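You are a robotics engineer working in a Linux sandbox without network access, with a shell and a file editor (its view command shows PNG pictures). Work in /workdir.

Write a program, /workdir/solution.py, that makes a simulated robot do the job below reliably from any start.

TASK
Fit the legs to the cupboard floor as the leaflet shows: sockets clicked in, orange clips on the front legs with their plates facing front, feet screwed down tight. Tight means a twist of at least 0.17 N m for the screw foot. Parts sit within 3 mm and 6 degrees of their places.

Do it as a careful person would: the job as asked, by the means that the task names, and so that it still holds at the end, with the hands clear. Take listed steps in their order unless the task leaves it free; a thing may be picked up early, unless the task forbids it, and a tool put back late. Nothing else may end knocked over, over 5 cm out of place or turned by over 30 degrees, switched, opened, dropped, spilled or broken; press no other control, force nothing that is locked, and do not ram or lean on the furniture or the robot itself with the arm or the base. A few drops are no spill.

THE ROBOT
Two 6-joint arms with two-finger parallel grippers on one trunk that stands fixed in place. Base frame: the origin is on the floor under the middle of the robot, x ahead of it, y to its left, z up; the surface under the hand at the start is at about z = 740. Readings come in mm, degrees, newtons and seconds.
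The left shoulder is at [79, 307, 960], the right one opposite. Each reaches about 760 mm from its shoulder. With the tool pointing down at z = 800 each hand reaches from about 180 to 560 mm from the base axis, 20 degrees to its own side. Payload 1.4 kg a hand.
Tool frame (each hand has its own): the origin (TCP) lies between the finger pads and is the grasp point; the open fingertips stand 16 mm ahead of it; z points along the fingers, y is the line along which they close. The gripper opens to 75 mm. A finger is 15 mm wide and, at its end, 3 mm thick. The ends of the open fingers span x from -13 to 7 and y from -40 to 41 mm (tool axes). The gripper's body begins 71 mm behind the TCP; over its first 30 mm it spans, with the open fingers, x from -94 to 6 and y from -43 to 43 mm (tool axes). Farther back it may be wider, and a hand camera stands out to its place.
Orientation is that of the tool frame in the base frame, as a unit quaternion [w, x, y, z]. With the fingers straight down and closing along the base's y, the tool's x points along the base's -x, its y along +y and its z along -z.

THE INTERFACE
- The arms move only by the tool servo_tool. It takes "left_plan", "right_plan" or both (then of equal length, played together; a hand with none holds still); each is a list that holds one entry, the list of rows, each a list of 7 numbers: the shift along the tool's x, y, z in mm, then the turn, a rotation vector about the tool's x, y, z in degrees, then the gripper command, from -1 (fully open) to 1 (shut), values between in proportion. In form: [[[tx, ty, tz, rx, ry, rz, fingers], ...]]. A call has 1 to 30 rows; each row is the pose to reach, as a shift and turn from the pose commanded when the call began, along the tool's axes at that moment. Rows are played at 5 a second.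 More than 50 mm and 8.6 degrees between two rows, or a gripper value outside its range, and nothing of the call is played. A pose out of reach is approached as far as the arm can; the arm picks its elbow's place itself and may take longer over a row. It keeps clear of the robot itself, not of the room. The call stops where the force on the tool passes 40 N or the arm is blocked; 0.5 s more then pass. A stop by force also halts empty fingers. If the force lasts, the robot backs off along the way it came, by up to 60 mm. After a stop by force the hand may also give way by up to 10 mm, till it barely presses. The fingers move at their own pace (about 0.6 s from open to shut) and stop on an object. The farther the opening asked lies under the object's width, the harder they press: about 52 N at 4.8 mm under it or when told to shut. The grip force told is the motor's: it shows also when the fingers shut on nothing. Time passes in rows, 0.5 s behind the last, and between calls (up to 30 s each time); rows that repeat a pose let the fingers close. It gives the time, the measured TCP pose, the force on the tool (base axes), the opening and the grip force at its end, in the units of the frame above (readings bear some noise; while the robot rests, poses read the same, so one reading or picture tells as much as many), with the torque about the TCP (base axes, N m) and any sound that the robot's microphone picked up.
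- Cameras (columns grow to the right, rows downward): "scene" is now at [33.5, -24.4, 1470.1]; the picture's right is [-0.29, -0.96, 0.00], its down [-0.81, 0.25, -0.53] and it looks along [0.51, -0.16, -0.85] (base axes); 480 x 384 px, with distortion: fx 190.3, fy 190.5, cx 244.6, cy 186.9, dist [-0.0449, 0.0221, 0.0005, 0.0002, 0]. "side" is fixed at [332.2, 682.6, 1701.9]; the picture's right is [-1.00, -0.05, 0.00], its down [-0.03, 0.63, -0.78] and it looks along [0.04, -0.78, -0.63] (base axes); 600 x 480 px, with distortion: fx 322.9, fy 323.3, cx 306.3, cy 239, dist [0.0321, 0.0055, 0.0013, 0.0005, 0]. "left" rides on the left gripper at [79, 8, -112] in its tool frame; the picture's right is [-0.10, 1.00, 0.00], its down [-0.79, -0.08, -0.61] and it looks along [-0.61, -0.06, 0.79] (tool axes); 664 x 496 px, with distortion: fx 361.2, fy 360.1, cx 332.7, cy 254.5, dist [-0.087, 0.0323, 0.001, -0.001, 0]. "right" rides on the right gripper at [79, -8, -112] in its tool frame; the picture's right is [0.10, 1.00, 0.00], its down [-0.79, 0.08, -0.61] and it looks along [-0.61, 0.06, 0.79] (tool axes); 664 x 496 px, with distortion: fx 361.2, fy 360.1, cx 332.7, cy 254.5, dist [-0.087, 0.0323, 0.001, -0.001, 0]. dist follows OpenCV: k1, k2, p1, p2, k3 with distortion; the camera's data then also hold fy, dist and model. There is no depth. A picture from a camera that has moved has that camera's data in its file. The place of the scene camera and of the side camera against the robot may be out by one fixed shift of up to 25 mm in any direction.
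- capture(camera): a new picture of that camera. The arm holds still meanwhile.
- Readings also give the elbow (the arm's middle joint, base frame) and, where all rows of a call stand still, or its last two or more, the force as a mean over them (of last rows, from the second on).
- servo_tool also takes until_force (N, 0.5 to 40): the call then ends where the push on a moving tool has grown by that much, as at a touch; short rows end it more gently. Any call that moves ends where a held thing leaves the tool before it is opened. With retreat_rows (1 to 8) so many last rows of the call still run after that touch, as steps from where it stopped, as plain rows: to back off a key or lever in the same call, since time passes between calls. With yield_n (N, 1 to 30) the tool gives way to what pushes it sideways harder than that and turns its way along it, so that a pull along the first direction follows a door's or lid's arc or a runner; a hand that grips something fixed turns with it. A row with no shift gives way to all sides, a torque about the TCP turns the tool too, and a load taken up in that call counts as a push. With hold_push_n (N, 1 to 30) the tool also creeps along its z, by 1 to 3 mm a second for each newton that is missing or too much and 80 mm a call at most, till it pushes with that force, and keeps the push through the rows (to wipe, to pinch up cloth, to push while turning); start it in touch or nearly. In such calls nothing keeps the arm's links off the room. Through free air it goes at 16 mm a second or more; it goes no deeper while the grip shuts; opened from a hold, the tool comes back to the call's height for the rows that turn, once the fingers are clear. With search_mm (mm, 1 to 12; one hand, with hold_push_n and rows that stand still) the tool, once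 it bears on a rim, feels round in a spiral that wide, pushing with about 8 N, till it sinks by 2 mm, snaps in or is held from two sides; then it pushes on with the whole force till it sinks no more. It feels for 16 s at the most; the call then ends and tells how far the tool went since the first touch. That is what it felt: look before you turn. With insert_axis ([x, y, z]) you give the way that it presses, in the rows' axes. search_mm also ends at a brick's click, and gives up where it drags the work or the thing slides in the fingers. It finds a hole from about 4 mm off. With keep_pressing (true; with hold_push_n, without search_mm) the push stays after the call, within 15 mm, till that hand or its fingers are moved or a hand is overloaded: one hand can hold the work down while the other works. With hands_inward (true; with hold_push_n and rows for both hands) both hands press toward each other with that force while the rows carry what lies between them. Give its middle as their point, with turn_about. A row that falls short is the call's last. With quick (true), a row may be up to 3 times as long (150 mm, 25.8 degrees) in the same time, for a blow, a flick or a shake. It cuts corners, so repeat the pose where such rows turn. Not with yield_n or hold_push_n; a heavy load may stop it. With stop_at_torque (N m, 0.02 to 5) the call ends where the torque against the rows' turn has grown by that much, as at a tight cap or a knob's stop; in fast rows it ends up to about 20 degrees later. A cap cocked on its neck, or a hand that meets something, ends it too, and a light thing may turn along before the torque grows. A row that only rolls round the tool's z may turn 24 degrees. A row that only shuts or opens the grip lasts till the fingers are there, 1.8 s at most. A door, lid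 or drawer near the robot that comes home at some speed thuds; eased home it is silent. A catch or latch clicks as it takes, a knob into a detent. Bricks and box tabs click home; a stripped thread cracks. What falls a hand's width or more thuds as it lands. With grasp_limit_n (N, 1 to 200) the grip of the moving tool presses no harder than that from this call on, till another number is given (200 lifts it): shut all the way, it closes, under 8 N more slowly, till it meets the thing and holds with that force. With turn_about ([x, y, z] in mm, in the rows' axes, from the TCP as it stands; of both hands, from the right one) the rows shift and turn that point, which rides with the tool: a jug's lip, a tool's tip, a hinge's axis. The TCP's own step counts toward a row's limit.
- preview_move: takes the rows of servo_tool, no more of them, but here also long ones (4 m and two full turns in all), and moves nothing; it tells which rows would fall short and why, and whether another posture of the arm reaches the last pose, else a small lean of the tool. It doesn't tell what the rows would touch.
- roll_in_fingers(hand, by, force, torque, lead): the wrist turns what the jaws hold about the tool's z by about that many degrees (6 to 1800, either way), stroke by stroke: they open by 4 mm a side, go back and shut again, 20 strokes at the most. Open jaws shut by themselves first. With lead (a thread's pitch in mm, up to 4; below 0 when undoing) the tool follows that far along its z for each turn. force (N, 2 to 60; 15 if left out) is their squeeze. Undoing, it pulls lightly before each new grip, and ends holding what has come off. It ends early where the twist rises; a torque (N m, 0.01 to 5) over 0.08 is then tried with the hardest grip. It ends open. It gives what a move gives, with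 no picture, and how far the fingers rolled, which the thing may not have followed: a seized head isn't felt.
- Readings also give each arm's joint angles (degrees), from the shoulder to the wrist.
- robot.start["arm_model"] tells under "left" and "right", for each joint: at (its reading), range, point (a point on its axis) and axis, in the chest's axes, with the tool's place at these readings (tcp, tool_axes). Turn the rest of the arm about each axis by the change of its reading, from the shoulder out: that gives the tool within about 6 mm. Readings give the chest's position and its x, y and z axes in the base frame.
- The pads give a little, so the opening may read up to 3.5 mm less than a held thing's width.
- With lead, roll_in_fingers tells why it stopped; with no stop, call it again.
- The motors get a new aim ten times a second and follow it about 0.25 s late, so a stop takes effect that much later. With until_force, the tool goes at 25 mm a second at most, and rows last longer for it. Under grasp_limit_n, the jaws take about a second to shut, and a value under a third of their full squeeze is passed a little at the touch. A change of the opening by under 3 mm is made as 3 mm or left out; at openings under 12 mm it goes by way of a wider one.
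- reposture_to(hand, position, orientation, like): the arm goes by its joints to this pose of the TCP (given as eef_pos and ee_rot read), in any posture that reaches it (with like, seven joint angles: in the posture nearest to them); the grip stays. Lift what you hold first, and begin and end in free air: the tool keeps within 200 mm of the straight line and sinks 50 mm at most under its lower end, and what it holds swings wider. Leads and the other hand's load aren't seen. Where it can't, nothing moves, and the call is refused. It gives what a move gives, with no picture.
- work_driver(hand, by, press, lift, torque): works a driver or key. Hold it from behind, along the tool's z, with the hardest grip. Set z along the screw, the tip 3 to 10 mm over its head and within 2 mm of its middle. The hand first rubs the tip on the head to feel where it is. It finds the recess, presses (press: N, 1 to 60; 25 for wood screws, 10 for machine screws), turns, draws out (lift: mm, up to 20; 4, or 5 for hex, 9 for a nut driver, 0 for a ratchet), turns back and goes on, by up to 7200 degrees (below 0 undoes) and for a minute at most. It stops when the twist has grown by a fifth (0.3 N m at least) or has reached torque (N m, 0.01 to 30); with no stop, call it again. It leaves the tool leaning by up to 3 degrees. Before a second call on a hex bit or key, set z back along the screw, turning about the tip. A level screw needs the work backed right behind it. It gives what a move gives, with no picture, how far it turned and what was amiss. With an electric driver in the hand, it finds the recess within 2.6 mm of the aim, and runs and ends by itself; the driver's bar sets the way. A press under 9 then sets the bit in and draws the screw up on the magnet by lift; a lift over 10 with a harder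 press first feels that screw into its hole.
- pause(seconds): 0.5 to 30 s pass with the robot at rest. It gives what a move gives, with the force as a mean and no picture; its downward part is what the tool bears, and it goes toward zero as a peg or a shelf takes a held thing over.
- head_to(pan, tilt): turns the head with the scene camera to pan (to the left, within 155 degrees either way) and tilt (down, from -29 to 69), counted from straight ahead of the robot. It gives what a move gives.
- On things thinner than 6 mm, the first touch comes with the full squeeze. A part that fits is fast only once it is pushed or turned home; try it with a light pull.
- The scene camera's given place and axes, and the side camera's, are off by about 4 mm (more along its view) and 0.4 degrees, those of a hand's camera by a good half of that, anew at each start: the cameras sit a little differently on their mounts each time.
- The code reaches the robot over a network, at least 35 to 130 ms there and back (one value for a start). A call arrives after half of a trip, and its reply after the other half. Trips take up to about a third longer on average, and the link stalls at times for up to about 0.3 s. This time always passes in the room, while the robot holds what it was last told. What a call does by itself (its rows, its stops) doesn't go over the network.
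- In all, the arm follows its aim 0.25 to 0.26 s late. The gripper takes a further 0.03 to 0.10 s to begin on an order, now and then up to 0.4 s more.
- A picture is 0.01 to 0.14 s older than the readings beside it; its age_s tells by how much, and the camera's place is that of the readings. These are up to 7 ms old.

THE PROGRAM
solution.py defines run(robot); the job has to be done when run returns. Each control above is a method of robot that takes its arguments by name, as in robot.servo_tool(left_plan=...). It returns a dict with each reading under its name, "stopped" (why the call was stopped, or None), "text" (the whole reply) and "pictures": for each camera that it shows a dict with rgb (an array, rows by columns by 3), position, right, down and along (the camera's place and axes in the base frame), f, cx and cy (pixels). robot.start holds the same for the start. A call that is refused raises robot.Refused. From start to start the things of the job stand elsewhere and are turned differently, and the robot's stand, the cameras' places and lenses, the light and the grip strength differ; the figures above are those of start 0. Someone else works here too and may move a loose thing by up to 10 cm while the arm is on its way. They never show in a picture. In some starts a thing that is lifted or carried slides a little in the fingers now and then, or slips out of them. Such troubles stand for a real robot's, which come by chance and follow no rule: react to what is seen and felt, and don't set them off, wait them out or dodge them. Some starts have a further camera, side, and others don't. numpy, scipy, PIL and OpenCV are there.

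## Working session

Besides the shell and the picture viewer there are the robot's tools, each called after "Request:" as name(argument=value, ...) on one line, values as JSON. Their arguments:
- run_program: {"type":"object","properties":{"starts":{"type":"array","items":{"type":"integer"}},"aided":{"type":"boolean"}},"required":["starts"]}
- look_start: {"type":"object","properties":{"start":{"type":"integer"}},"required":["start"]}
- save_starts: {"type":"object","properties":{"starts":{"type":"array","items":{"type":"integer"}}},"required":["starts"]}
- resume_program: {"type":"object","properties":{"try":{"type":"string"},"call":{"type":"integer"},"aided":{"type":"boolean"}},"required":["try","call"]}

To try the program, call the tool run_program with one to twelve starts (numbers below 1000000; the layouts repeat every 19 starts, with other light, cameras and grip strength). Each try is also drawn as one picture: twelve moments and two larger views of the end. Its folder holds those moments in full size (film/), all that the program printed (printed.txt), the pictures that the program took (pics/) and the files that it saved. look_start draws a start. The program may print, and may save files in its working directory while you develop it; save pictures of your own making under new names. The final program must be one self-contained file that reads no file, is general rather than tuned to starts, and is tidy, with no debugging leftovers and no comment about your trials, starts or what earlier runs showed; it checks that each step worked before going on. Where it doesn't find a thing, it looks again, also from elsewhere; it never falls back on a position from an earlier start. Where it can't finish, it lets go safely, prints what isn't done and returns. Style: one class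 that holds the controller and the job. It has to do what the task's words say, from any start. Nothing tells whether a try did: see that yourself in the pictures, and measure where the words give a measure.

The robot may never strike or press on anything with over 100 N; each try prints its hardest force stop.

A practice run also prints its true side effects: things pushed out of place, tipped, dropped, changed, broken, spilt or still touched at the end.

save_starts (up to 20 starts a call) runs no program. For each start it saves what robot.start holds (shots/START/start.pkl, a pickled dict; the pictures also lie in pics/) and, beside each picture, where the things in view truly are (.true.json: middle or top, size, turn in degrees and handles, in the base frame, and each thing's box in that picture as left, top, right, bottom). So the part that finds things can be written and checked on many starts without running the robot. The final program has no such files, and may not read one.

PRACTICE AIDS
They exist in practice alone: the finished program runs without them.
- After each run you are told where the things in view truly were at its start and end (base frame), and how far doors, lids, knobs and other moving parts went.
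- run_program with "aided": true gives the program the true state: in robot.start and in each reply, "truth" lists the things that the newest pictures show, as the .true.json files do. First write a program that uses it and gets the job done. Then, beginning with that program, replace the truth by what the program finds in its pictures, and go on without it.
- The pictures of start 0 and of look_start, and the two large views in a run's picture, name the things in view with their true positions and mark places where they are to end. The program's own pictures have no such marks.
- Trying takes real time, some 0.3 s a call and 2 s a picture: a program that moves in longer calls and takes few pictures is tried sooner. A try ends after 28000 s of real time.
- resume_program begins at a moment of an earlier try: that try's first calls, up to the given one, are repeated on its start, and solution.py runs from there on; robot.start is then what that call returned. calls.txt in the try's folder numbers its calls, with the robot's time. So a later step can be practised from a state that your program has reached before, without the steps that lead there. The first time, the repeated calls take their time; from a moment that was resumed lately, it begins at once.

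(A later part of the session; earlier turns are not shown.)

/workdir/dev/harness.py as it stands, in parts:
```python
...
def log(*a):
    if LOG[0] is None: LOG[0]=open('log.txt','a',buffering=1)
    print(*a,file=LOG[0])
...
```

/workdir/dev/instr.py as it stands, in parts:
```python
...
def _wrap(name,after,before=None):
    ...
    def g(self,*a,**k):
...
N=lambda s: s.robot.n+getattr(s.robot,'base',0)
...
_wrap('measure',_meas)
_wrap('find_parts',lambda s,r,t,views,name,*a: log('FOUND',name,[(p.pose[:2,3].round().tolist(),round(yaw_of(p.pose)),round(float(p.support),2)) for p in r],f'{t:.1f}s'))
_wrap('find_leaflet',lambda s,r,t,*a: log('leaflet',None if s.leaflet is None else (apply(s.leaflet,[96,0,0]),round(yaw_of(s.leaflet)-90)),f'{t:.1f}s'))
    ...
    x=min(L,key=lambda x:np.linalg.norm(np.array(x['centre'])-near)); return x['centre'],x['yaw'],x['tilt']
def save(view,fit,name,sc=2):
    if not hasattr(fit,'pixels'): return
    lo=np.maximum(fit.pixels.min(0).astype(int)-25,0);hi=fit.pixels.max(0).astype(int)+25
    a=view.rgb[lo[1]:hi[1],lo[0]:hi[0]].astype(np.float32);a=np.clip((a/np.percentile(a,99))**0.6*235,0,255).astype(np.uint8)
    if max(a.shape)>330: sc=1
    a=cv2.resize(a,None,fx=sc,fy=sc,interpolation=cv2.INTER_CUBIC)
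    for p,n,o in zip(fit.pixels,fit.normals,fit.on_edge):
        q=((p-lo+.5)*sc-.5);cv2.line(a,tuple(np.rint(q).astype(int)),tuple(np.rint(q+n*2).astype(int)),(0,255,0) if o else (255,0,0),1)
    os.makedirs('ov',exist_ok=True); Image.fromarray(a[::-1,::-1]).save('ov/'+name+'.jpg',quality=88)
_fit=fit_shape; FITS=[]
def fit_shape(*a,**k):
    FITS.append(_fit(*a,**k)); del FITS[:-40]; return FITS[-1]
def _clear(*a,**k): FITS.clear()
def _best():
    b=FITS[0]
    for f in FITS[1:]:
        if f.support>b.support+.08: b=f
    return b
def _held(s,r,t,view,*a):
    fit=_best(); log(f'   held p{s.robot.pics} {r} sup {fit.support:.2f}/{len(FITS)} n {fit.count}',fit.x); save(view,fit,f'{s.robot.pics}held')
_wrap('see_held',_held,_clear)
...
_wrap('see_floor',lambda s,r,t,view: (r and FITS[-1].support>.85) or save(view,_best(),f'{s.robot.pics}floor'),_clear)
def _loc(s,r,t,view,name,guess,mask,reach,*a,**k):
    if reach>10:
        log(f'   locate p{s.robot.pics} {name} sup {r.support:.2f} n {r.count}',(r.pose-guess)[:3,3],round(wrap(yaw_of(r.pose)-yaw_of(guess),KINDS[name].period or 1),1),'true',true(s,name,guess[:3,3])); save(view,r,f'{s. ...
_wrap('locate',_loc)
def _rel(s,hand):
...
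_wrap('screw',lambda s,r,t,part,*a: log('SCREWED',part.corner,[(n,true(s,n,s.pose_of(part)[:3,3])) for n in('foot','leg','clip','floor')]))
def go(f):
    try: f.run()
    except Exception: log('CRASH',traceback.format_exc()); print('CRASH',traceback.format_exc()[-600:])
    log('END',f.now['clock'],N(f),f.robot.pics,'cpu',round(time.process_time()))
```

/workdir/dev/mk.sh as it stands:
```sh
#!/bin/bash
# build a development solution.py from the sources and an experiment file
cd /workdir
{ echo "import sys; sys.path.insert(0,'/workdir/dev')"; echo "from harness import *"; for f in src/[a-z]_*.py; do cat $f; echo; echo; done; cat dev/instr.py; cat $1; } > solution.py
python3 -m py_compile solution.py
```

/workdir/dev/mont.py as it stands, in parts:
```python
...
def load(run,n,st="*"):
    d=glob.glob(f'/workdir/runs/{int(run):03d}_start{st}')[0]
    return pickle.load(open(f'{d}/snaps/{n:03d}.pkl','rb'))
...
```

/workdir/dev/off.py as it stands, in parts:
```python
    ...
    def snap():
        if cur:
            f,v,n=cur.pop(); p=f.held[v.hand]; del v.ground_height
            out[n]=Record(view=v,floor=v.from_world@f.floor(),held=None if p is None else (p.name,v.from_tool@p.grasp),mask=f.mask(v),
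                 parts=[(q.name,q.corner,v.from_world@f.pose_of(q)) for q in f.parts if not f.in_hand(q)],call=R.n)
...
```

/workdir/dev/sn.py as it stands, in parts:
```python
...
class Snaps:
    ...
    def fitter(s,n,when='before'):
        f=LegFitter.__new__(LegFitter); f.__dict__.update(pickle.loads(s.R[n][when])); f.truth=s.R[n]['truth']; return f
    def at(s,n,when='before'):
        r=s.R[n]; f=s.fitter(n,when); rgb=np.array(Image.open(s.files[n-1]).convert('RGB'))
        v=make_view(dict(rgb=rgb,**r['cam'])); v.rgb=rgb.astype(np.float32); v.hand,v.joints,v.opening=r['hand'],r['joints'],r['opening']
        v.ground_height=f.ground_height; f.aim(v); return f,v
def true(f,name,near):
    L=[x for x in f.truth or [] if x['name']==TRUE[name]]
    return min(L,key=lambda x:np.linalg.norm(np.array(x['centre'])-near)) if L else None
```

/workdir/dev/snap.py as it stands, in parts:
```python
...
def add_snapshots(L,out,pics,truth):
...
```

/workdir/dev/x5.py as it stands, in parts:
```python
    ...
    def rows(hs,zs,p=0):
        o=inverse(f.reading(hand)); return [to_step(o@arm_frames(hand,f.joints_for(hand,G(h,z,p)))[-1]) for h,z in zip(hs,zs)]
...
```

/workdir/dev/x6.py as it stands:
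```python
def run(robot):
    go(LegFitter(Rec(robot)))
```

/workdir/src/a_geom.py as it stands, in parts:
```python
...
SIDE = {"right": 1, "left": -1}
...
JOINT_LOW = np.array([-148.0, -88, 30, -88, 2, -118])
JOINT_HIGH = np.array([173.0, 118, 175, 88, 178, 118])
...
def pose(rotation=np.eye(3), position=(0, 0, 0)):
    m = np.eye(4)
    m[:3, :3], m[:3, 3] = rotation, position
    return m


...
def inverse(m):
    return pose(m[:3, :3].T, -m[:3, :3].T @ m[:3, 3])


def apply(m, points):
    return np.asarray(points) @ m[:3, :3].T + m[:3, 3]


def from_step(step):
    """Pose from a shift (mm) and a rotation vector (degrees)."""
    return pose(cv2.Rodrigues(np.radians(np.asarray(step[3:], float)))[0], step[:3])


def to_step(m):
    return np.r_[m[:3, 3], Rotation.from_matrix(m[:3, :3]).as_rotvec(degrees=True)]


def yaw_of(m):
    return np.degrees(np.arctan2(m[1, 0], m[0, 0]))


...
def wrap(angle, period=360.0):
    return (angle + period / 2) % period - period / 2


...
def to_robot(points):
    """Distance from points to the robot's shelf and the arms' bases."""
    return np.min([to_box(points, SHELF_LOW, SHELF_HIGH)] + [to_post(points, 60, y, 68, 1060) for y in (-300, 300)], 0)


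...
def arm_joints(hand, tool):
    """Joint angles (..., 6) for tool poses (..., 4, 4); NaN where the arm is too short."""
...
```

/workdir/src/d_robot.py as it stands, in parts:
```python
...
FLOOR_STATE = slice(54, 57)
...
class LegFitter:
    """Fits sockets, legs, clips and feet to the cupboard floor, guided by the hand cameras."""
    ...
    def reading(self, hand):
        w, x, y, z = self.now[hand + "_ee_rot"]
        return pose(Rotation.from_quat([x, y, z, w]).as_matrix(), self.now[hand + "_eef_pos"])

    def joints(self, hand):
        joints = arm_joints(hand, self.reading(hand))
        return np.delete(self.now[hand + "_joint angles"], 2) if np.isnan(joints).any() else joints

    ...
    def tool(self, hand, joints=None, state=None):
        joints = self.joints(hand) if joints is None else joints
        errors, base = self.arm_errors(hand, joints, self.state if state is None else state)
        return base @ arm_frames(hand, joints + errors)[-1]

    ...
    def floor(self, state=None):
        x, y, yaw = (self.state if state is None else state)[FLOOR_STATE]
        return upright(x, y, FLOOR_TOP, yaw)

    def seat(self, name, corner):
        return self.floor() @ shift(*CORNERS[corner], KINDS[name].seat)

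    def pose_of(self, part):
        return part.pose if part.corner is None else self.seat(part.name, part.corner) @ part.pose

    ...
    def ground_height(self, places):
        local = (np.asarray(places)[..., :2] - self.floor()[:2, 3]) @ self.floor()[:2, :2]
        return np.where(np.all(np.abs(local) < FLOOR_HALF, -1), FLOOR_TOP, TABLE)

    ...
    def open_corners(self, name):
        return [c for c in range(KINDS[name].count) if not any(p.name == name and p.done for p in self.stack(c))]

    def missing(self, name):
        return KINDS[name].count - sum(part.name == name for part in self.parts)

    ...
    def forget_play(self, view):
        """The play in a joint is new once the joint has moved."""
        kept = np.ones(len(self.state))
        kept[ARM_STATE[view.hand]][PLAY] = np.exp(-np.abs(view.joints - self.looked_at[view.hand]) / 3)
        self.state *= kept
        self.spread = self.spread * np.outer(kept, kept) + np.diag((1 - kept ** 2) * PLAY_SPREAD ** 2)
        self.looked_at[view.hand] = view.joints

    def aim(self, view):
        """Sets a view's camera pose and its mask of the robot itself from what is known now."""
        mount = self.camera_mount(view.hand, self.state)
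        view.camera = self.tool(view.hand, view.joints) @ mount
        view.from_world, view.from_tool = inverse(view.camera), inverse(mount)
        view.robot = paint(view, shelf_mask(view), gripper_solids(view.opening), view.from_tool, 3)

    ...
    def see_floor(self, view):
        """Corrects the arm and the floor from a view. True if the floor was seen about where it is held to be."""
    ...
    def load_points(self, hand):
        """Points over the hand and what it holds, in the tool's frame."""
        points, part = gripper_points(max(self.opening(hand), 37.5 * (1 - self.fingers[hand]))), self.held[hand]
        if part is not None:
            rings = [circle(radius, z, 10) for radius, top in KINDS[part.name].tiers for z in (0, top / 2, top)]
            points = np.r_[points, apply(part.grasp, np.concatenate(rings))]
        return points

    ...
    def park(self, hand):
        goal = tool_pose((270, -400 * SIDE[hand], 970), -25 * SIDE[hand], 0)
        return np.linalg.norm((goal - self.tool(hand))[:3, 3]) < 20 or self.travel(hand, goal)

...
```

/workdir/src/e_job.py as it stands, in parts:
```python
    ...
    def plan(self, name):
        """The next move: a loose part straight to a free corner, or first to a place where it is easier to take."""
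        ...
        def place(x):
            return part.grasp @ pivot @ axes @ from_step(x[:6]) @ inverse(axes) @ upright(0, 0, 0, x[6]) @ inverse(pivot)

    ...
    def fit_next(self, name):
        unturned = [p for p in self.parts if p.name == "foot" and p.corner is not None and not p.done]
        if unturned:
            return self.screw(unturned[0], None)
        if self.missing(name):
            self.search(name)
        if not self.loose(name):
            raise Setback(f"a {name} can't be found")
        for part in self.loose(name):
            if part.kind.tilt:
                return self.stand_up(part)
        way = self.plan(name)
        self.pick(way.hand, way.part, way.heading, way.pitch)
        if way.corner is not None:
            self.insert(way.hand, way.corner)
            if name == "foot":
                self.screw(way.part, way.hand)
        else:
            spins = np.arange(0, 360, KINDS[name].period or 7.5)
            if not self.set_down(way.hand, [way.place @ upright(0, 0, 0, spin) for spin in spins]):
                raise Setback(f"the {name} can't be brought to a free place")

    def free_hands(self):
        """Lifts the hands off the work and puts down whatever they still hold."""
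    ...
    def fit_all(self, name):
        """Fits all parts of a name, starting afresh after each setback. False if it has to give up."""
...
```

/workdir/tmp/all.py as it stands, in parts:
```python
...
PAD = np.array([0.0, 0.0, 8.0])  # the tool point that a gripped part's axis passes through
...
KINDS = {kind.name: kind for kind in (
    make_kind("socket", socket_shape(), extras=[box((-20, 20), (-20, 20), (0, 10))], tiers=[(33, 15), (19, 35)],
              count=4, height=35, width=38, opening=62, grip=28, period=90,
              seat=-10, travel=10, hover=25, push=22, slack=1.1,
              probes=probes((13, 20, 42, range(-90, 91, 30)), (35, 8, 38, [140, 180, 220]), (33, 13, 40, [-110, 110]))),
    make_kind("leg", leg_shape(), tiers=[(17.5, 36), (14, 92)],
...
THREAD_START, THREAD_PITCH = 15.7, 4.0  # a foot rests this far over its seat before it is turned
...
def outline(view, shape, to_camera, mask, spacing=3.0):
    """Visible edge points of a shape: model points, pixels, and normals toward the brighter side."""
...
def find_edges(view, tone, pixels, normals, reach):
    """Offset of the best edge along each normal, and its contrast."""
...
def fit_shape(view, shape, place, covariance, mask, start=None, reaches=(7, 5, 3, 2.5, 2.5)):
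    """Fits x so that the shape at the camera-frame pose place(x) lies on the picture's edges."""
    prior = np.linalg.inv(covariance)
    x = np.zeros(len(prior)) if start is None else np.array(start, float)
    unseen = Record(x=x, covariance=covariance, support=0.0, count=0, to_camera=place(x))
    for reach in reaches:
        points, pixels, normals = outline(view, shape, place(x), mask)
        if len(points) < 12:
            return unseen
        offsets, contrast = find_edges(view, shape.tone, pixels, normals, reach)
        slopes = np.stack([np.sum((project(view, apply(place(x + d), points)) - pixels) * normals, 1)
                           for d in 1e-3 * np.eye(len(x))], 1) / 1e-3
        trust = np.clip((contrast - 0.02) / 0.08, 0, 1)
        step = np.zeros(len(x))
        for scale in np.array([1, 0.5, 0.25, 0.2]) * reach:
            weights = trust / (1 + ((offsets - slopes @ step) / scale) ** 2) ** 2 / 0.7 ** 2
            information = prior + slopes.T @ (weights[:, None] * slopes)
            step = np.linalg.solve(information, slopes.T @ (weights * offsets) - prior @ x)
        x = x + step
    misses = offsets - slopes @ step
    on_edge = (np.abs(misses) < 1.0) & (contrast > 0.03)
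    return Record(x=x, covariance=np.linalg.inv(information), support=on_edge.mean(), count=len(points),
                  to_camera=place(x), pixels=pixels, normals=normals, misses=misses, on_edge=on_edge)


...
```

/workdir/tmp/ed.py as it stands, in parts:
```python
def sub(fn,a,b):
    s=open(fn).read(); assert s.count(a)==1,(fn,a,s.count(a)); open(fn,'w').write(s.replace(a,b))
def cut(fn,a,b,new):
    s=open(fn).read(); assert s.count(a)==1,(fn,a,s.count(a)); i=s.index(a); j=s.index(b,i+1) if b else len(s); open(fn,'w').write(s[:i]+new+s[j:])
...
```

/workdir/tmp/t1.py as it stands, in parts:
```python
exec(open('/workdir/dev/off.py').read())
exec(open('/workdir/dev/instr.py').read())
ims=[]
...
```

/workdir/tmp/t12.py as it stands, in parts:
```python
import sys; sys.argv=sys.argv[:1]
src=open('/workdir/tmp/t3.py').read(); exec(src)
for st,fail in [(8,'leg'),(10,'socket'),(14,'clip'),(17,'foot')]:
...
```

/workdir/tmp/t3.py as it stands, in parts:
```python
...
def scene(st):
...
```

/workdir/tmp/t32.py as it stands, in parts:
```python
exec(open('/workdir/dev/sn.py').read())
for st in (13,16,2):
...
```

```bash
cd /workdir && cat dev/off.py tmp/t3.py dev/stat.py dev/mksnap.py; ls runs; ls shots | head -50; cat tmp/ed.py
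```

```text
# offline helpers
import sys; sys.path.insert(0,'/workdir/dev')
from harness import *
import harness
from mont import mont,gam
harness.LOG[0]=sys.stdout
exec(source())
def overlay(view,fit,sc=1,crop=False,pad=12,mask=None):
    lo=np.zeros(2,int);hi=view.size
    if crop and hasattr(fit,'pixels'): lo=np.maximum(fit.pixels.min(0).astype(int)-pad,0);hi=fit.pixels.max(0).astype(int)+pad
    a=view.rgb[lo[1]:hi[1],lo[0]:hi[0]];a=np.clip((a/np.percentile(a,99))**0.7*235,0,255).astype(np.uint8)
    a=cv2.resize(a,None,fx=sc,fy=sc,interpolation=cv2.INTER_CUBIC)
    if mask is not None:
        m=cv2.resize(mask[lo[1]:hi[1],lo[0]:hi[0]],None,fx=sc,fy=sc,interpolation=cv2.INTER_NEAREST)
        cs,_=cv2.findContours(m,cv2.RETR_LIST,cv2.CHAIN_APPROX_NONE); cv2.drawContours(a,cs,-1,(0,200,255),1)
    if hasattr(fit,'pixels'):
      for p,n,o in zip(fit.pixels,fit.normals,fit.on_edge):
        q=((p-lo+.5)*sc-.5);cv2.line(a,tuple(np.rint(q).astype(int)),tuple(np.rint(q+n*(1+sc*.5)).astype(int)),(0,255,0) if o else (255,0,0),1)
    return a[::-1,::-1].copy()
def replay(run,st='*'):
    """runs a try's own solution offline; gives {picture number: record}"""
    d=rundir(run,st); cwd=os.getcwd(); os.makedirs('/workdir/tmp/rp',exist_ok=True); os.chdir('/workdir/tmp/rp')
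    G={}; exec(open(d+'/solution.py').read(),G); out={}; keep=harness.LOG[0]; harness.LOG[0]=open('log.txt','w')
    R=Replay(d); R.base=0; G['Rec']=lambda r:r; L=G['LegFitter']; cur=[]
    def snap():
        if cur:
            f,v,n=cur.pop(); p=f.held[v.hand]; del v.ground_height
            out[n]=Record(view=v,floor=v.from_world@f.floor(),held=None if p is None else (p.name,v.from_tool@p.grasp),mask=f.mask(v),
                 parts=[(q.name,q.corner,v.from_world@f.pose_of(q)) for q in f.parts if not f.in_hand(q)],call=R.n)
    ph,sv=L.photograph,L.servo
    def photograph(f,h): snap(); v=ph(f,h); cur.append((f,Record(**v.__dict__) if 0 else v,R.pics)); v.keep=v.ground_height; return v
    def servo(f,*a,**k):
        if cur: v=cur[0][1]; snap(); v.ground_height=v.keep
        return sv(f,*a,**k)
    L.photograph,L.servo=photograph,servo
    try: G['run'](R)
    except Replay.End: pass
    snap(); os.chdir(cwd); harness.LOG[0]=keep
    for r in out.values():
        r.view.__dict__.pop('keep',0); r.view.__dict__.pop('ground_height',0)
    return out
def cached(run,st='*'):
    fn=f'/workdir/tmp/rp_{run}_{st}.pkl'.replace('*','')
    if not os.path.exists(fn): pickle.dump(replay(run,st),open(fn,'wb'))
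    return pickle.load(open(fn,'rb'))
def fit_dims(mk,d0,sig,V,its=5):
    """V: [view,to_camera,mask,pose sd]; fits the shape's dimensions and the poses"""
    d=np.array(d0,float);n=len(d)
    for it in range(its):
        S=[fit_shape(v[0],mk(d),lambda x:v[1]@from_step(x),np.diag(v[3])**2,v[2]) for v in V]
        def res(x):
            out=[(x[:n]-d0)/sig]
            for k,(v,f) in enumerate(zip(V,S)):
                e=x[n+6*k:n+6*k+6];_,px,nn=outline(v[0],mk(x[:n]),v[1]@from_step(e),v[2]*0,0.5)
                T=f.pixels+f.misses[:,None]*f.normals;T=T[f.on_edge|(abs(f.misses)<2.2)]
                j=np.linalg.norm(T[:,None]-px[None],axis=2).argmin(1);out.append(((T-px[j])*nn[j]).sum(1)/.4);out.append(e/v[3]*2)
            return np.concatenate(out)
        x=np.r_[d,np.concatenate([f.x for f in S])];r0=res(x);J=np.stack([(res(x+e*.1)-res(x-e*.1))/.2 for e in np.eye(len(x))],1);w=1/(1+r0**2/4);w[:n]=1
        d=d-np.linalg.solve(J.T@(w[:,None]*J),J.T@(w*r0))[:n]
    print(d.round(2).tolist(),[round(float(f.support),2) for f in S]); return d,S
def fresh(R):
    """the cached views, remade with the present make_view"""
    for r in R.values():
        v=r.view; rgb=v.rgb
        w=make_view(dict(rgb=rgb,f=v.focal[0],fy=v.focal[1],cx=v.centre[0],cy=v.centre[1],dist=v.dist))
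        for k in('grey','orange','green'): setattr(v,k,getattr(w,k))
    return R
exec(open('/workdir/dev/off.py').read())
import json
NAMES={'leg socket':'socket','cabinet leg':'leg','plinth clip':'clip','screw foot':'foot'}
def scene(st):
    S=pickle.load(open(f'/workdir/shots/{st}/start.pkl','rb'))
    things={}
    for fn in glob.glob(f'/workdir/shots/{st}/pics/*.true.json'):
        for x in json.load(open(fn))['things']: things[x['name'],tuple(x['centre'])]=x
    f=LegFitter(Record(start=S))
    for x in things.values():
        if x['name']=='cupboard floor': f.state[FLOOR_STATE]=x['centre'][0],x['centre'][1],x['yaw']
        if 'legs leaflet' in x['name']: f.leaflet=upright(*x['centre'][:2],TABLE,x['yaw']+90)@shift(-96)
        if x['name'] in NAMES:
            n=NAMES[x['name']]
            f.parts.append(Record(name=n,pose=upright(*x['centre'][:2],TABLE,x['yaw'])@shift(0,7*(n=='clip')),corner=None,grasp=None,done=False,tried=[]))
    return f
if __name__=='__main__':
  for st in map(int,sys.argv[1:]):
    f=scene(st); out=[]; t=time.time()
    pass
    for name in KINDS:
        o=name[0]+':'
        for k in range(9):
            if not f.loose(name): break
            try: w=f.plan(name,f.open_corners(name))
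            except Setback as e: o+=' FAIL'; break
            o+=f' {w.hand[0]}{w.pitch:.0f}>{w.corner}({w.cost:.0f})'
            if w.corner is None: w.part.pose=w.place
            else:
                w.part.corner=w.corner; w.part.pose=np.eye(4); w.part.done=True
                if name=='foot': p=f.plan_strokes(w.corner,w.hand); o+=f'[{p.hand[0]}{p.pitch:.0f} {p.start-p.end:.0f}]'
        out.append(o)
    print(st,f.state[FLOOR_STATE].round(),' | '.join(out),f'{time.time()-t:.0f}s',flush=True)
import sys,re,glob
for d in sorted(glob.glob(f'/workdir/runs/{int(sys.argv[1]):03d}_start*')):
    out=[];cur=None
    for l in open(d+'/log.txt'):
        if l.startswith('PLAN'): w=l.replace('[',' ').replace(']',' ').split(); cur=[w[1][0]+w[8][0]+w[4][0]+w[6].split('.')[0],[]]; out.append(cur)
        m=re.match(r'  PUSH \d+ rel \[(.*?)\]',l)
        if m and cur: cur[1].append([float(x) for x in m.group(1).split()])
    print(d.split('start')[1],' '.join(f'{a}:{len(b)}' for a,b in out))
exec(open('/workdir/dev/off.py').read()); exec(open('/workdir/dev/snap.py').read())
run=int(sys.argv[1])
for st in sys.argv[2:]:
    d=rundir(run,st); os.makedirs(f'/workdir/tmp/rp{st}',exist_ok=True); os.chdir(f'/workdir/tmp/rp{st}')
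    G={}; exec(open(d+'/solution.py').read(),G); harness.LOG[0]=open('log.txt','w')
    R=Replay(d); R.base=0; G['Rec']=lambda r:r; G['save']=lambda *a,**k:None; G['print']=lambda *a:None
    flush=add_snapshots(G['LegFitter'],open(d+'/snaps.pkl','wb'),lambda f:R.pics,lambda f:R.truth)
    try: G['run'](R)
    except Replay.End: pass
    flush()
002_start13
003_start13
004_start13
005_start14
005_start5
005_start7
006_start13
007_start13
008_start13
009_start13
010_start13
011_start13
011_start16
012_start16
013_start13
014_start13
015_start13
016_start1
016_start11
016_start13
016_start16
016_start2
016_start8
017_start13
0
1
10
11
12
13
14
15
16
17
18
2
3
4
5
6
7
8
9
def sub(fn,a,b):
    s=open(fn).read(); assert s.count(a)==1,(fn,a,s.count(a)); open(fn,'w').write(s.replace(a,b))
def cut(fn,a,b,new):
    s=open(fn).read(); assert s.count(a)==1,(fn,a,s.count(a)); i=s.index(a); j=s.index(b,i+1) if b else len(s); open(fn,'w').write(s[:i]+new+s[j:])
A,B,C,D,E=['/workdir/src/'+n+'.py' for n in('a_geom','b_parts','c_vision','d_robot','e_job')]
```

```bash
cd /workdir && cat > tmp/e1.py <<'EOF'
exec(open('/workdir/tmp/ed.py').read())
sub(C,'''    misses = offsets - slopes @ step
    on_edge = (np.abs(misses) < 1.0) & (contrast > 0.03)
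    return Record(x=x, covariance=np.linalg.inv(information), support=on_edge.mean(), count=len(points),
                  to_camera=place(x), pixels=pixels, normals=normals, misses=misses, on_edge=on_edge)
''','''    support = np.mean((np.abs(offsets - slopes @ step) < 1.0) & (contrast > 0.03))
    return Record(x=x, covariance=np.linalg.inv(information), support=support, count=len(points), to_camera=place(x))
''')
I='/workdir/dev/instr.py'
sub(I,'''round(yaw_of(p.pose)),round(float(p.support),2))''','''round(yaw_of(p.pose)),p.kind.tilt)''')
sub(I,'''def save(view,fit,name,sc=2):
    if not hasattr(fit,'pixels'): return
''','''def save(view,fit,name,sc=2):
    if not edges(fit): return
''')
sub(I,'''def fit_shape(*a,**k):
    FITS.append(_fit(*a,**k)); del FITS[:-40]; return FITS[-1]
''','''def fit_shape(view,shape,place,cov,mask,*a,**k):
    r=_fit(view,shape,place,cov,mask,*a,**k); r.args=view,shape,mask; FITS.append(r); del FITS[:-40]; return r
def edges(fit):
    view,shape,mask=fit.args; _,fit.pixels,fit.normals=outline(view,shape,fit.to_camera,mask)
    if len(fit.pixels)<5: return False
    fit.misses,c=find_edges(view,shape.tone,fit.pixels,fit.normals,2.5); fit.on_edge=(abs(fit.misses)<1)&(c>.03); return True
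''')
sub(I,'''log(f'   held p{s.robot.pics} {r} sup''','''log(f'   held p{s.robot.pics} sup''')
cut(I,'def _loc(','_wrap(\'locate\'','''def _loc(s,r,t,view,kind,guess,mask,reach,*a,**k):
    if reach>20:
        log(f'   locate p{s.robot.pics} {kind.name} {kind.tilt} sup {r.support:.2f} n {r.count}',r.moved,round(wrap(yaw_of(r.pose)-yaw_of(guess),kind.period or 1),1),'true',true(s,kind.name,guess[:3,3])); save(view,r,f'{s.robot.pics}loc')
''')
sub(I,'''def go(f):
''','''_wrap('plan_righting',lambda s,r,t,part: log('RIGHTING',part.name,part.kind.tilt,r.hand,r.heading,r.pitch,r.place[:3,3],f'cost {r.cost:.1f} {t:.1f}s'))
_wrap('search',lambda s,r,t,name: log('SEARCHED',name,'missing',s.missing(name),f'{t:.1f}s'))
_wrap('set_down',lambda s,r,t,hand,poses: log('SETDOWN',r,poses[0][:3,3],'#',N(s)))
exec(open('/workdir/dev/snap.py').read())
def go(f):
    flush=add_snapshots(LegFitter,open('snaps.pkl','wb'),lambda f:f.robot.pics,lambda f:f.robot.truth)
''')
sub(I,'''    log('END',''','''    flush(); log('END',''')
O='/workdir/dev/off.py'
sub(O,'''def overlay(view,fit,sc=1,crop=False,pad=12,mask=None):
''','''_fit=fit_shape
def fit_shape(view,shape,place,cov,mask,*a,**k):
    r=_fit(view,shape,place,cov,mask,*a,**k); r.args=view,shape,mask; return r
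def edges(fit):
    view,shape,mask=fit.args; _,px,nn=outline(view,shape,fit.to_camera,mask)
    if len(px)<5: return False
    fit.pixels,fit.normals=px,nn
    fit.misses,c=find_edges(view,shape.tone,fit.pixels,fit.normals,2.5); fit.on_edge=(abs(fit.misses)<1)&(c>.03); return True
def overlay(view,fit,sc=1,crop=False,pad=12,mask=None):
    if hasattr(fit,'args'): edges(fit)
''')
S='/workdir/dev/sn.py'
sub(S,'''f.truth=s.R[n]['truth']; return f''','''f.truth=s.R[n]['truth']
        f.__dict__.setdefault('setbacks',0); f.__dict__.setdefault('tried',[])
        for p in f.parts:
            if not hasattr(p,'kind'): p.kind=KINDS[p.name]
        return f''')
T='/workdir/tmp/t3.py'
sub(T,"Record(name=n,pose","Record(name=n,kind=KINDS[n],pose")
sub(T,"f.plan(name,f.open_corners(name))","f.plan(name)")
sub(T,"    return f\n","    f.floor_known=True\n    J=[x for x in things.values() if 'jig' in x['name']]\n    if J and '-v' in sys.argv: print(J)\n    return f\n")
sub(T,"map(int,sys.argv[1:])","[int(a) for a in sys.argv[1:] if a[0]!='-']")
EOF
python3 tmp/e1.py && dev/mk.sh dev/x6.py && (timeout 560 python3 tmp/t3.py 0 1 2 3 4 5 6 7 8 9 > tmp/o1.txt 2>&1 & timeout 560 python3 tmp/t3.py 10 11 12 13 14 15 16 17 18 > tmp/o2.txt 2>&1; wait); cat tmp/o1.txt tmp/o2.txt
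```

```text
0 [ 453. -126.   -9.] s: r30>3(2) r25>1(1) l20>2(1) l30>0(3) | l: r30>3(2) r20>1(1) r20>2(1) r15>0(2) | c: r20>0(1) r20>1(3) | f: l20>2(1)[l5 150] r30>1(3)[r20 142] l30>0(2)[r0 150] l50>3(6)[r40 98] 8s
1 [356.  87. -13.] s: l20>3(1) l20>1(1) l10>2(2) l0>0(3) | l: r25>2(2) r20>1(1) l20>3(1) r-15>0(7) | c: r20>1(2) r0>0(3) | f: l20>3(1)[l5 150] l25>1(2)[l20 150] l15>0(1)[l0 150] l0>2(3)[l0 150] 12s
2 [ 327. -108.  -86.] s: l25>1(2) l20>2(1) r20>3(1) l-5>0(4) | l: r20>2(1) r20>0(1) r15>3(1) r-10>1(6) | c: r15>0(2) r-5>1(4) | f: l20>2(1)[l5 150] l30>1(3)[r0 150] r30>3(2)[r0 150] l-10>0(5)[l0 150] 10s
3 [ 356. -118.  -88.] s: r15>1(2) l20>0(1) l20>2(1) r20>3(1) | l: r20>3(1) r25>2(1) r10>1(2) r15>0(1) | c: r15>0(2) r5>1(3) | f: l25>2(1)[l15 142] l20>0(1)[l0 150] r25>3(2)[r0 150] l45>1(5)[r0 150] 10s
4 [345.  35. -90.] s: l25>3(1) l20>1(1) l15>2(2) l-15>0(6) | l: r20>0(1) r20>3(1) r15>1(1) l15>2(2) | c: r20>0(2) r10>1(2) | f: l20>1(1)[l5 150] l20>2(1)[l0 150] l25>3(2)[r5 150] l-25>0(15)[l0 150] 10s
5 [345. -15. -90.] s: l20>1(1) l15>2(2) l25>3(2) l0>0(3) | l: r20>0(1) r20>3(1) l30>2(2) r-15>1(6) | c: r20>0(2) r10>1(2) | f: l20>2(1)[l5 150] l20>1(2)[r0 150] l35>3(3)[r0 150] l-20>0(8)[l0 150] 11s
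6 [406.  30. -85.] s: l20>2(1) l20>1(1) l15>0(2) l30>3(2) | l: r20>1(1) l30>2(2) r30>0(2) r35>3(3) | c: r15>1(1) r25>0(2) | f: l20>2(1)[l5 150] l25>1(1)[r0 150] l15>0(2)[l0 150] l40>3(4)[r20 142] 8s
7 [327.  40. -87.] s: l20>1(1) l20>3(1) l15>2(2) l-15>0(6) | l: r25>0(1) r20>3(1) l25>2(2) r5>1(3) | c: r20>0(2) r10>1(2) | f: l20>1(1)[l5 150] l20>2(1)[l0 150] l30>3(2)[r5 150] l5>0(3)[l0 150] 10s
8 [300.  40. -87.] s: l20>2(1) l20>3(1) l5>1(2) l0>0(4) | l: r20>0(2) l20>2(1) r30>3(2) r5>1(3) | c: r20>0(2) r10>1(2) | f: l20>1(1)[l0 150] l25>3(1)[r0 150] l20>2(1)[l0 150] l-25>0(19)[l0 150] 11s
9 [440. -52. -88.] s: l25>2(1) l20>0(1) r25>3(2) l30>1(2) | l: r25>3(1) r20>0(1) r35>2(3) r15>1(2) | c: r20>1(1) r20>0(2) | f: l25>2(2)[l35 128] l15>0(2)[l0 150] r35>3(3)[r20 142] l35>1(3)[r0 150] 8s
10 [417.  19. -91.] s: l20>1(1) l20>2(1) l15>0(2) l40>3(4) | l: r15>1(1) r25>0(2) l25>2(2) r30>3(2) | c: r15>1(1) r25>0(3) | f: l25>2(1)[l10 150] l20>1(1)[r0 150] l15>0(2)[l0 150] l40>3(4)[r15 142] 8s
11 [453.  26.   7.] s: l15>2(1) l25>3(2) l20>0(1) r30>1(3) | l: r35>1(3) r20>0(1) r20>2(1) l25>3(2) | c: r15>0(2) r45>1(8) | f: l25>0(1)[r0 150] l30>3(2)[l30 128] l15>2(2)[l0 150] l40>1(4)[r50 112] 7s
12 [445. -69. -90.] s: l25>2(2) r15>1(1) r20>3(1) l20>0(1) | l: r20>3(1) r15>1(1) r25>0(1) l40>2(4) | c: r20>0(2) r15>1(2) | f: l30>2(2)[l40 120] l20>0(1)[l0 150] r35>3(3)[r15 150] l35>1(3)[r0 150] 8s
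13 [429. -76. -92.] s: l25>2(2) l20>0(1) r20>1(2) r25>3(2) | l: r20>3(1) r20>0(1) l35>2(3) r15>1(2) | c: r20>0(2) r0>1(3) | f: l25>2(2)[l35 120] l20>0(1)[l0 150] l30>1(2)[r0 150] r30>3(3)[r10 150] 9s
14 [367.  -9. -84.] s: l20>2(1) l20>1(1) r30>3(2) l-5>0(4) | l: r20>3(2) r30>2(2) r15>0(2) r-10>1(18) | c: r15>0(2) r-5>1(5) | f: l20>2(1)[l5 150] l20>1(2)[r0 150] l35>3(3)[r5 150] l-15>0(6)[l0 150] 10s
15 [420.  -8. -89.] s: l20>2(1) l15>0(1) r25>3(2) l30>1(2) | l: r25>3(1) r15>1(1) r20>0(1) l30>2(3) | c: r20>1(1) r20>0(2) | f: l25>1(1)[r0 150] l20>2(2)[l15 150] l15>0(2)[l0 150] l40>3(4)[r15 150] 8s
16 [480.  24. -93.] s: l25>2(2) l20>1(1) l15>0(1) l40>3(4) | l: r20>1(1) r30>3(2) l30>2(3) r30>0(2) | c: r20>1(1) r35>0(5) | f: l30>2(2)[l35 112] l25>1(2)[r0 150] l15>0(2)[l0 150] l45>3(5)[r40 120] 6s
17 [319.  -8. -85.] s: l20>1(1) l25>3(2) l15>2(1) l-5>0(4) | l: r20>0(1) r25>2(2) r15>3(2) r10>1(2) | c: r15>0(2) r0>1(3) | f: l20>2(1)[l0 150] l25>1(2)[r0 150] l30>3(2)[r0 150] l0>0(3)[l0 150] 10s
18 [487. -20. -88.] s: l25>2(2) l20>0(1) r35>3(3) l30>1(2) | l: r30>3(2) r20>1(1) l35>2(4) r30>0(2) | c: r15>1(2) r25>0(3) | f: l30>2(2)[l45 120] l20>0(1)[l0 150] l30>1(2)[r0 150] r50>3(7)[r40 112] 7s
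```

```bash
cd /workdir && cat > tmp/t40.py <<'EOF'
# offline survey from a run's pictures
exec(open('/workdir/dev/sn.py').read())
import json
def survey(run,st,verbose=False):
    S=Snaps(run,st); start=pickle.load(open(S.d+'/calls.pkl','rb'))[2]
    f=LegFitter(Record(start=start)); n=[0]
    def look_from(hand,*a):
        n[0]+=1; g,v=S.at(n[0]); f.now=g.now; assert v.hand==hand
        v.ground_height=f.ground_height; f.forget_play(v); f.aim(v); return v
    f.look_from=look_from; f.park=lambda h:True; f.search=lambda name: print('SEARCH',name)
    if verbose:
        m=f.measure
        def meas(*a,**k):
            r=m(*a,**k); print(n[0],f'sup {r.support:.2f} n {r.count} sur {r.surprise:.1f}',r.x); return r
        f.measure=meas
    t=time.time(); r=f.survey(); f.truth=start.get('truth')
    T={}
    for k in range(1,19):
        for x in S.R[k]['truth'] or []: T[x['name'],tuple(x['centre'])]=x
    f.truth=list(T.values())
    out=[]
    for p in f.parts:
        x=true(f,p.name,p.pose[:3,3]); c=apply(p.pose,[0,-7*(p.name=='clip'),0])
        out.append(f"{p.name[0]}{np.linalg.norm((c-x['centre'])[:2]):.0f}/{wrap(yaw_of(p.pose)-x['yaw'],p.kind.period or 1):.0f}")
    x=true(f,'floor',f.floor()[:3,3])
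    print(st,r,f.state[FLOOR_STATE]-[*x['centre'][:2],x['yaw']],' '.join(out),'leaflet',f.leaflet is not None,'jig',f.jig and np.round(f.jig),f'{time.time()-t:.0f}s',flush=True)
    return f
if __name__=='__main__':
    for st in sys.argv[2:]:
        if st[0]!='-': survey(sys.argv[1],st,'-v' in sys.argv)
EOF
(timeout 560 python3 tmp/t40.py 16 1 2 8 > tmp/o1.txt 2>&1 & timeout 560 python3 tmp/t40.py 16 11 13 16 > tmp/o2.txt 2>&1; wait); cat tmp/o1.txt tmp/o2.txt
```

```text
1 True [-0.6  2.8  0.5] l2/-0 l4/-1 l2/0 l3/-0 s3/1 s3/0 s5/-0 s5/-0 c4/0 c2/-0 f4/0 f6/-0 f6/-0 f4/0 leaflet True jig [193. 378. 445.] 13s
2 True [-1.8  2.1  0.2] l2/-0 l2/1 l2/-0 l2/0 s4/0 s3/-0 s3/0 s4/-0 c1/0 c1/1 f4/-0 f6/-0 f5/-0 f5/-0 leaflet True jig [219. 404. 242.] 14s
8 True [-4.6 -3.4 -1.1] l10/1 l8/-1 l7/0 l8/11 s4/-1 s5/-1 s6/-1 s4/-1 c11/-1 c8/-0 f4/-0 f6/-0 f4/-0 f1/0 leaflet True jig [196. 383. 391.] 14s
11 True [ 7.1 -1.7 -0.2] l6/-0 l8/-1 l6/-4 l8/0 s9/-1 s10/-1 s9/-1 s10/-1 c6/-0 c8/-0 f13/0 f12/0 f13/0 f11/-0 leaflet True jig [303. 491. 391.] 13s
13 True [-4.4  3.8  0.7] l2/1 l1/1 l4/1 l4/0 s8/1 s9/1 s8/0 s8/1 c4/1 c3/0 f8/-0 f11/-0 f9/-0 f8/-0 leaflet True jig [238. 423. 296.] 15s
16 True [-9.5  2.3  0.5] l7/-0 l9/0 l7/1 l7/1 s10/0 s12/1 s11/0 s12/0 c5/-0 c7/1 f11/0 f11/0 f11/-0 f11/-0 leaflet True jig [326. 519. 394.] 14s
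```

```bash
cd /workdir && cat > tmp/t41.py <<'EOF'
exec(open('/workdir/dev/sn.py').read())
for st,ns in ((13,range(80,92)),(16,range(112,117))):
    S=Snaps(16,st)
    for n in ns:
        f,v=S.at(n); m=f.measure; L=[]
        def meas(*a,**k):
            r=m(*a,**k); L.append(f'{r.support:.2f}/{r.count}/{r.surprise:.1f}'); return r
        f.measure=meas; s0=f.state[FLOOR_STATE].copy(); t=time.time(); r=f.see_floor(v)
        print(st,n,v.hand,v.joints.round(),r,L,f.state[FLOOR_STATE]-s0,f'{time.time()-t:.1f}s')
EOF
python3 tmp/t41.py; python3 tmp/t40.py 16 11 -v | sed -n 10,30p
```

```text
13 80 left [31. 46. 60. 47. 89.  1.] True ['0.98/474/4.0'] [ 0. -0.  0.] 0.1s
13 81 left [31. 46. 60. 46. 89.  1.] True ['0.96/457/1.5'] [ 0.   0.2 -0.1] 0.1s
13 82 left [ 36.  62.  25.  80. 117.  73.] True ['0.34/210/2.4', '0.46/241/7.2', '0.46/257/3.5', '0.99/268/2.5', '0.99/268/2.5'] [ 2.5 -2.1 -0.3] 0.4s
13 83 left [57. 25. 67. 75. 99. 44.] True ['0.98/507/1.5'] [-0.   0.1  0. ] 0.1s
13 84 left [ 36.  63.  24.  80. 117.  73.] True ['0.35/231/2.3', '0.46/269/7.2', '0.51/287/3.0', '0.98/294/2.7', '0.98/297/2.7'] [ 2.  -1.8 -0.3] 0.4s
13 85 left [56. 24. 67. 75. 99. 43.] True ['0.97/504/1.2'] [-0.2 -0.1  0. ] 0.1s
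13 86 left [ 36.  63.  24.  80. 117.  73.] True ['0.35/250/2.5', '0.45/288/7.3', '0.47/303/3.4', '0.99/317/2.6', '0.98/317/2.6'] [ 2.3 -1.6 -0.4] 0.5s
13 87 left [ 60.  17.  81.  65. 103.  46.] True ['0.99/522/1.0'] [-0.2 -0.1 -0. ] 0.1s
13 88 left [ 36.  62.  24.  80. 117.  73.] True ['0.30/221/1.8', '0.43/263/9.4', '0.45/277/5.2', '0.99/302/3.4', '0.99/302/3.4'] [ 2.4 -1.5 -0.5] 0.4s
13 89 left [ 60.  17.  81.  66. 103.  46.] True ['0.98/518/0.7'] [-0.1 -0.1 -0. ] 0.1s
13 90 left [ 36.  62.  27.  79. 117.  73.] True ['0.43/268/4.4', '1.00/307/1.7', '1.00/307/1.7', '1.00/307/1.7', '1.00/307/1.7'] [ 1.7 -1.  -0.2] 0.5s
13 91 left [ 36.  61.  34.  73. 118.  74.] True ['0.38/328/3.9', '0.97/320/1.0', '0.96/320/1.0', '0.97/320/1.0', '0.96/320/1.0'] [-1.2  1.2  0.1] 0.4s
16 112 left [19. 41. 70. 36. 89. -2.] True ['0.97/464/3.8'] [ 0.1 -0.1 -0. ] 0.1s
16 113 left [19. 42. 69. 37. 88. -2.] True ['0.96/442/1.6'] [ 0.1 -0.3 -0.2] 0.1s
16 114 left [ 24.  59.  32.  74. 116.  63.] True ['0.38/225/1.3', '0.97/272/2.0', '0.97/272/2.0', '0.97/272/2.0', '0.97/272/2.0'] [ 1.2 -0.8 -0.2] 0.5s
16 115 left [ 24.  62.  33.  71. 116.  64.] True ['0.36/332/2.4', '0.96/320/1.1', '0.96/321/1.1', '0.96/320/1.1', '0.96/321/1.1'] [-1.8  1.2 -0. ] 0.4s
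16 116 left [ 24.  60.  37.  69. 116.  63.] True ['0.99/336/1.9'] [-0.1 -0.8 -0. ] 0.1s
1 sup 0.62 n 264 sur 8.6 [14.8  6.8 32.7 -0.6 -7.9  1.6]
1 sup 0.45 n 372 sur 8.3 [16.8  8.  36.4 -0.5 -7.8  1.4]
1 sup 0.63 n 264 sur 8.6 [-14.9  -7.   32.8   0.7   7.9   1.6]
1 sup 0.45 n 379 sur 8.4 [-16.9  -7.6  36.7   0.5   7.8   1.3]
1 sup 0.68 n 263 sur 6.6 [  7.7   5.9 -12.7   9.2 -10.    0.1]
1 sup 0.52 n 346 sur 6.3 [  8.6   8.1  -2.6   8.7 -10.3  -0.2]
1 sup 0.69 n 262 sur 6.7 [ -8.   -5.6 -11.6  -9.4  10.1   0. ]
1 sup 0.52 n 346 sur 6.4 [-8.6 -8.2 -3.  -8.7 10.4 -0.2]
1 sup 0.49 n 235 sur 1.2 [ 0.7 -7.9 11.8  0.4  0.6  1.4]
1 sup 0.40 n 328 sur 1.2 [ 0.6 -7.7 11.6  0.4  0.7  1.5]
1 sup 0.49 n 235 sur 1.2 [-0.5  7.7 11.6 -0.4 -0.6  1.4]
1 sup 0.38 n 326 sur 1.2 [-0.5  8.1 11.7 -0.5 -0.5  1.3]
2 sup 0.99 n 426 sur 2.1 [-1.7  1.5 -0.2  0.3  0.1 -0.1]
3 sup 0.99 n 311 sur 1.8 [ 0.3 -2.1 -1.5 -0.1  0.1 -0.3]
4 sup 1.00 n 361 sur 1.7 [-1.4  0.6 -0.5 -0.   0.3  0. ]
5 sup 1.00 n 183 sur 1.9 [ 0.2 -2.2 -2.8 -0.2  0.1 -0.1]
6 sup 0.90 n 219 sur 0.7 [-0.7  0.9 -0.3 -0.   0.   0. ]
7 sup 0.00 n 0 sur 0.0 [0. 0. 0. 0. 0. 0.]
8 sup 1.00 n 69 sur 1.7 [-2.4  2.5 -0.5  0.1  0.1  0.3]
9 sup 1.00 n 253 sur 2.0 [ 0.9 -1.8 -0.3 -0.2 -0.1 -0.2]
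10 sup 0.92 n 156 sur 2.1 [ 4.1 -0.7 -3.2  0.1  0.3  0. ]
```

```bash
cd /workdir && cat > tmp/t42.py <<'EOF'
# kinematic dry run of the job on true layouts
__name__='x'; exec(open('/workdir/tmp/t3.py').read())
class Fake:
    class Refused(Exception): pass
    def __init__(s,f): s.f=f; s.rows=0; s.calls=0; s.worst=[]
    def servo_tool(s,**k):
        f=s.f; h='left' if 'left_plan' in k else 'right'; rows=np.array(k[h+'_plan'][0]); o=f.reading(h); out=dict(stopped=None,heard=None); s.calls+=1
        assert 1<=len(rows)<=30,len(rows)
        last=np.eye(4); q=3 if k.get('quick') else 1
        for r in rows:
            m=from_step(r[:6]); d=to_step(inverse(last)@m); last=m
            roll=np.linalg.norm(d[3:5])<.01
            if np.linalg.norm(d[:3])>50*q or np.linalg.norm(d[3:])>8.6*q: print('  BIG ROW',d,k.keys())
            P=o@m; s.rows+=1; j=arm_joints(h,P)
            if np.isnan(j).any() or (j<JOINT_LOW-5).any() or (j>JOINT_HIGH+1).any(): print('  LIMIT',j)
            f.now[h+'_eef_pos']=P[:3,3]; x,y,z,w=Rotation.from_matrix(P[:3,:3]).as_quat(); f.now[h+'_ee_rot']=[w,x,y,z]
            T=f.tool(h); pts=apply(T,f.load_points(h)); g=to_robot(pts).min()
            if g<6: s.worst.append((round(g),s.calls))
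            p=f.held[h]
            if 'until_force' in k:
                Q=T@p.grasp; gr=f.ground_height(Q[:3,3])
                c=min(range(4),key=lambda c:np.linalg.norm((f.seat(p.name,c)-Q)[:2,3])); near=np.linalg.norm((f.seat(p.name,c)-Q)[:2,3])<8
                low=f.seat(p.name,c)[2,3]+THREAD_START*(p.name=='foot') if near else gr
                if (Q[2,3] if near else apply(Q,np.concatenate(p.kind.solids))[:,2].min())<low+1: out.update(stopped='force',heard='click'); break
            if 'stop_at_torque' in k:
                ft=min((p for p in f.parts if p.name=='foot' and p.corner is not None),key=lambda p:np.linalg.norm((f.pose_of(p)-T)[:2,3]))
                if ft.pose[2,3]<.3: out.update(stopped='torque'); break
        w=37.5*(1-rows[-1,6]); T=f.tool(h)
        if f.held[h] is not None: w=max(w,f.held[h].kind.width)
        elif w<1:
            p=min(f.parts,key=lambda p:np.linalg.norm(apply(f.pose_of(p),[0,0,p.kind.grip])-apply(T,PAD))); w=p.kind.width
        out[h+'_gripper_width']=w
        return out
def dry(f,names=KINDS,verbose=False):
    f.robot=R=Fake(f); L=LegFitter
    def photograph(h): return Record(hand=h)
    f.photograph=photograph; f.see_floor=lambda v:True; f.see_held=lambda v:None; f.see_part=lambda v,p:0.; f.inspect=lambda v,p:True
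    f.search=lambda n:print('  SEARCH',n)
    tr=f.travel
    def travel(h,g):
        r=tr(h,g)
        if not r: print('  TRAVEL FAILED',h,f.tool(h)[:3,3],g[:3,3])
        return r
    f.travel=travel
    for h in SIDE: f.park(h)
    t=time.time(); r=[f.fit_all(n) for n in names]; f.free_hands(); r+=[f.park(h) for h in SIDE]
    return r,'calls',R.calls,'rows',R.rows,'near robot',sorted(R.worst)[:3],f'{time.time()-t:.0f}s'
if sys.argv[0].endswith('t42.py'):
  for st in map(int,sys.argv[1:]):
    f=scene(st)
    if st==2: f.jig=(219,404,242)
    if st==13: f.jig=(238,423,296)
    print(st,*dry(f),flush=True)
EOF
(timeout 570 python3 tmp/t42.py 1 2 8 0 3 4 5 6 7 9 > tmp/o1.txt 2>&1 & timeout 570 python3 tmp/t42.py 10 11 12 13 14 15 16 17 18 > tmp/o2.txt 2>&1; wait); cat tmp/o1.txt tmp/o2.txt | cut -c1-200 | head -80
```

```text
1 [True, True, True, True, np.True_, True] calls 474 rows 2421 near robot [] 22s
2 [True, True, True, True, np.True_, True] calls 480 rows 2544 near robot [(5, 389), (5, 390), (5, 391)] 25s
8 [True, True, True, True, np.True_, True] calls 476 rows 2515 near robot [] 20s
0 [True, True, True, True, True, np.True_] calls 518 rows 2593 near robot [] 15s
3 [True, True, True, True, True, np.True_] calls 483 rows 2511 near robot [] 19s
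4 [True, True, True, True, np.True_, True] calls 476 rows 2512 near robot [] 20s
5 [True, True, True, True, np.True_, True] calls 486 rows 2602 near robot [] 23s
6 [True, True, True, True, True, np.True_] calls 483 rows 2553 near robot [] 16s
7 [True, True, True, True, np.True_, True] calls 480 rows 2548 near robot [] 19s
9 [True, True, True, True, True, np.True_] calls 488 rows 2527 near robot [] 16s
10 [True, True, True, True, True, np.True_] calls 486 rows 2530 near robot [] 16s
11 [True, True, True, True, True, np.True_] calls 511 rows 2569 near robot [] 15s
12 [True, True, True, True, True, np.True_] calls 498 rows 2575 near robot [] 17s
13 [True, True, True, True, True, np.True_] calls 492 rows 2491 near robot [] 20s
14 [True, True, True, True, np.True_, True] calls 492 rows 2610 near robot [(-1, 99), (-1, 99), (-1, 99)] 19s
15 [True, True, True, True, True, np.True_] calls 486 rows 2581 near robot [] 17s
16 [True, True, True, True, True, np.True_] calls 507 rows 2543 near robot [] 15s
17 [True, True, True, True, np.True_, True] calls 479 rows 2478 near robot [] 21s
18 [True, True, True, True, True, np.True_] calls 505 rows 2572 near robot [] 15s
```

```bash
cd /workdir && dev/mk.sh dev/x6.py
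```

```text
(no output)
```

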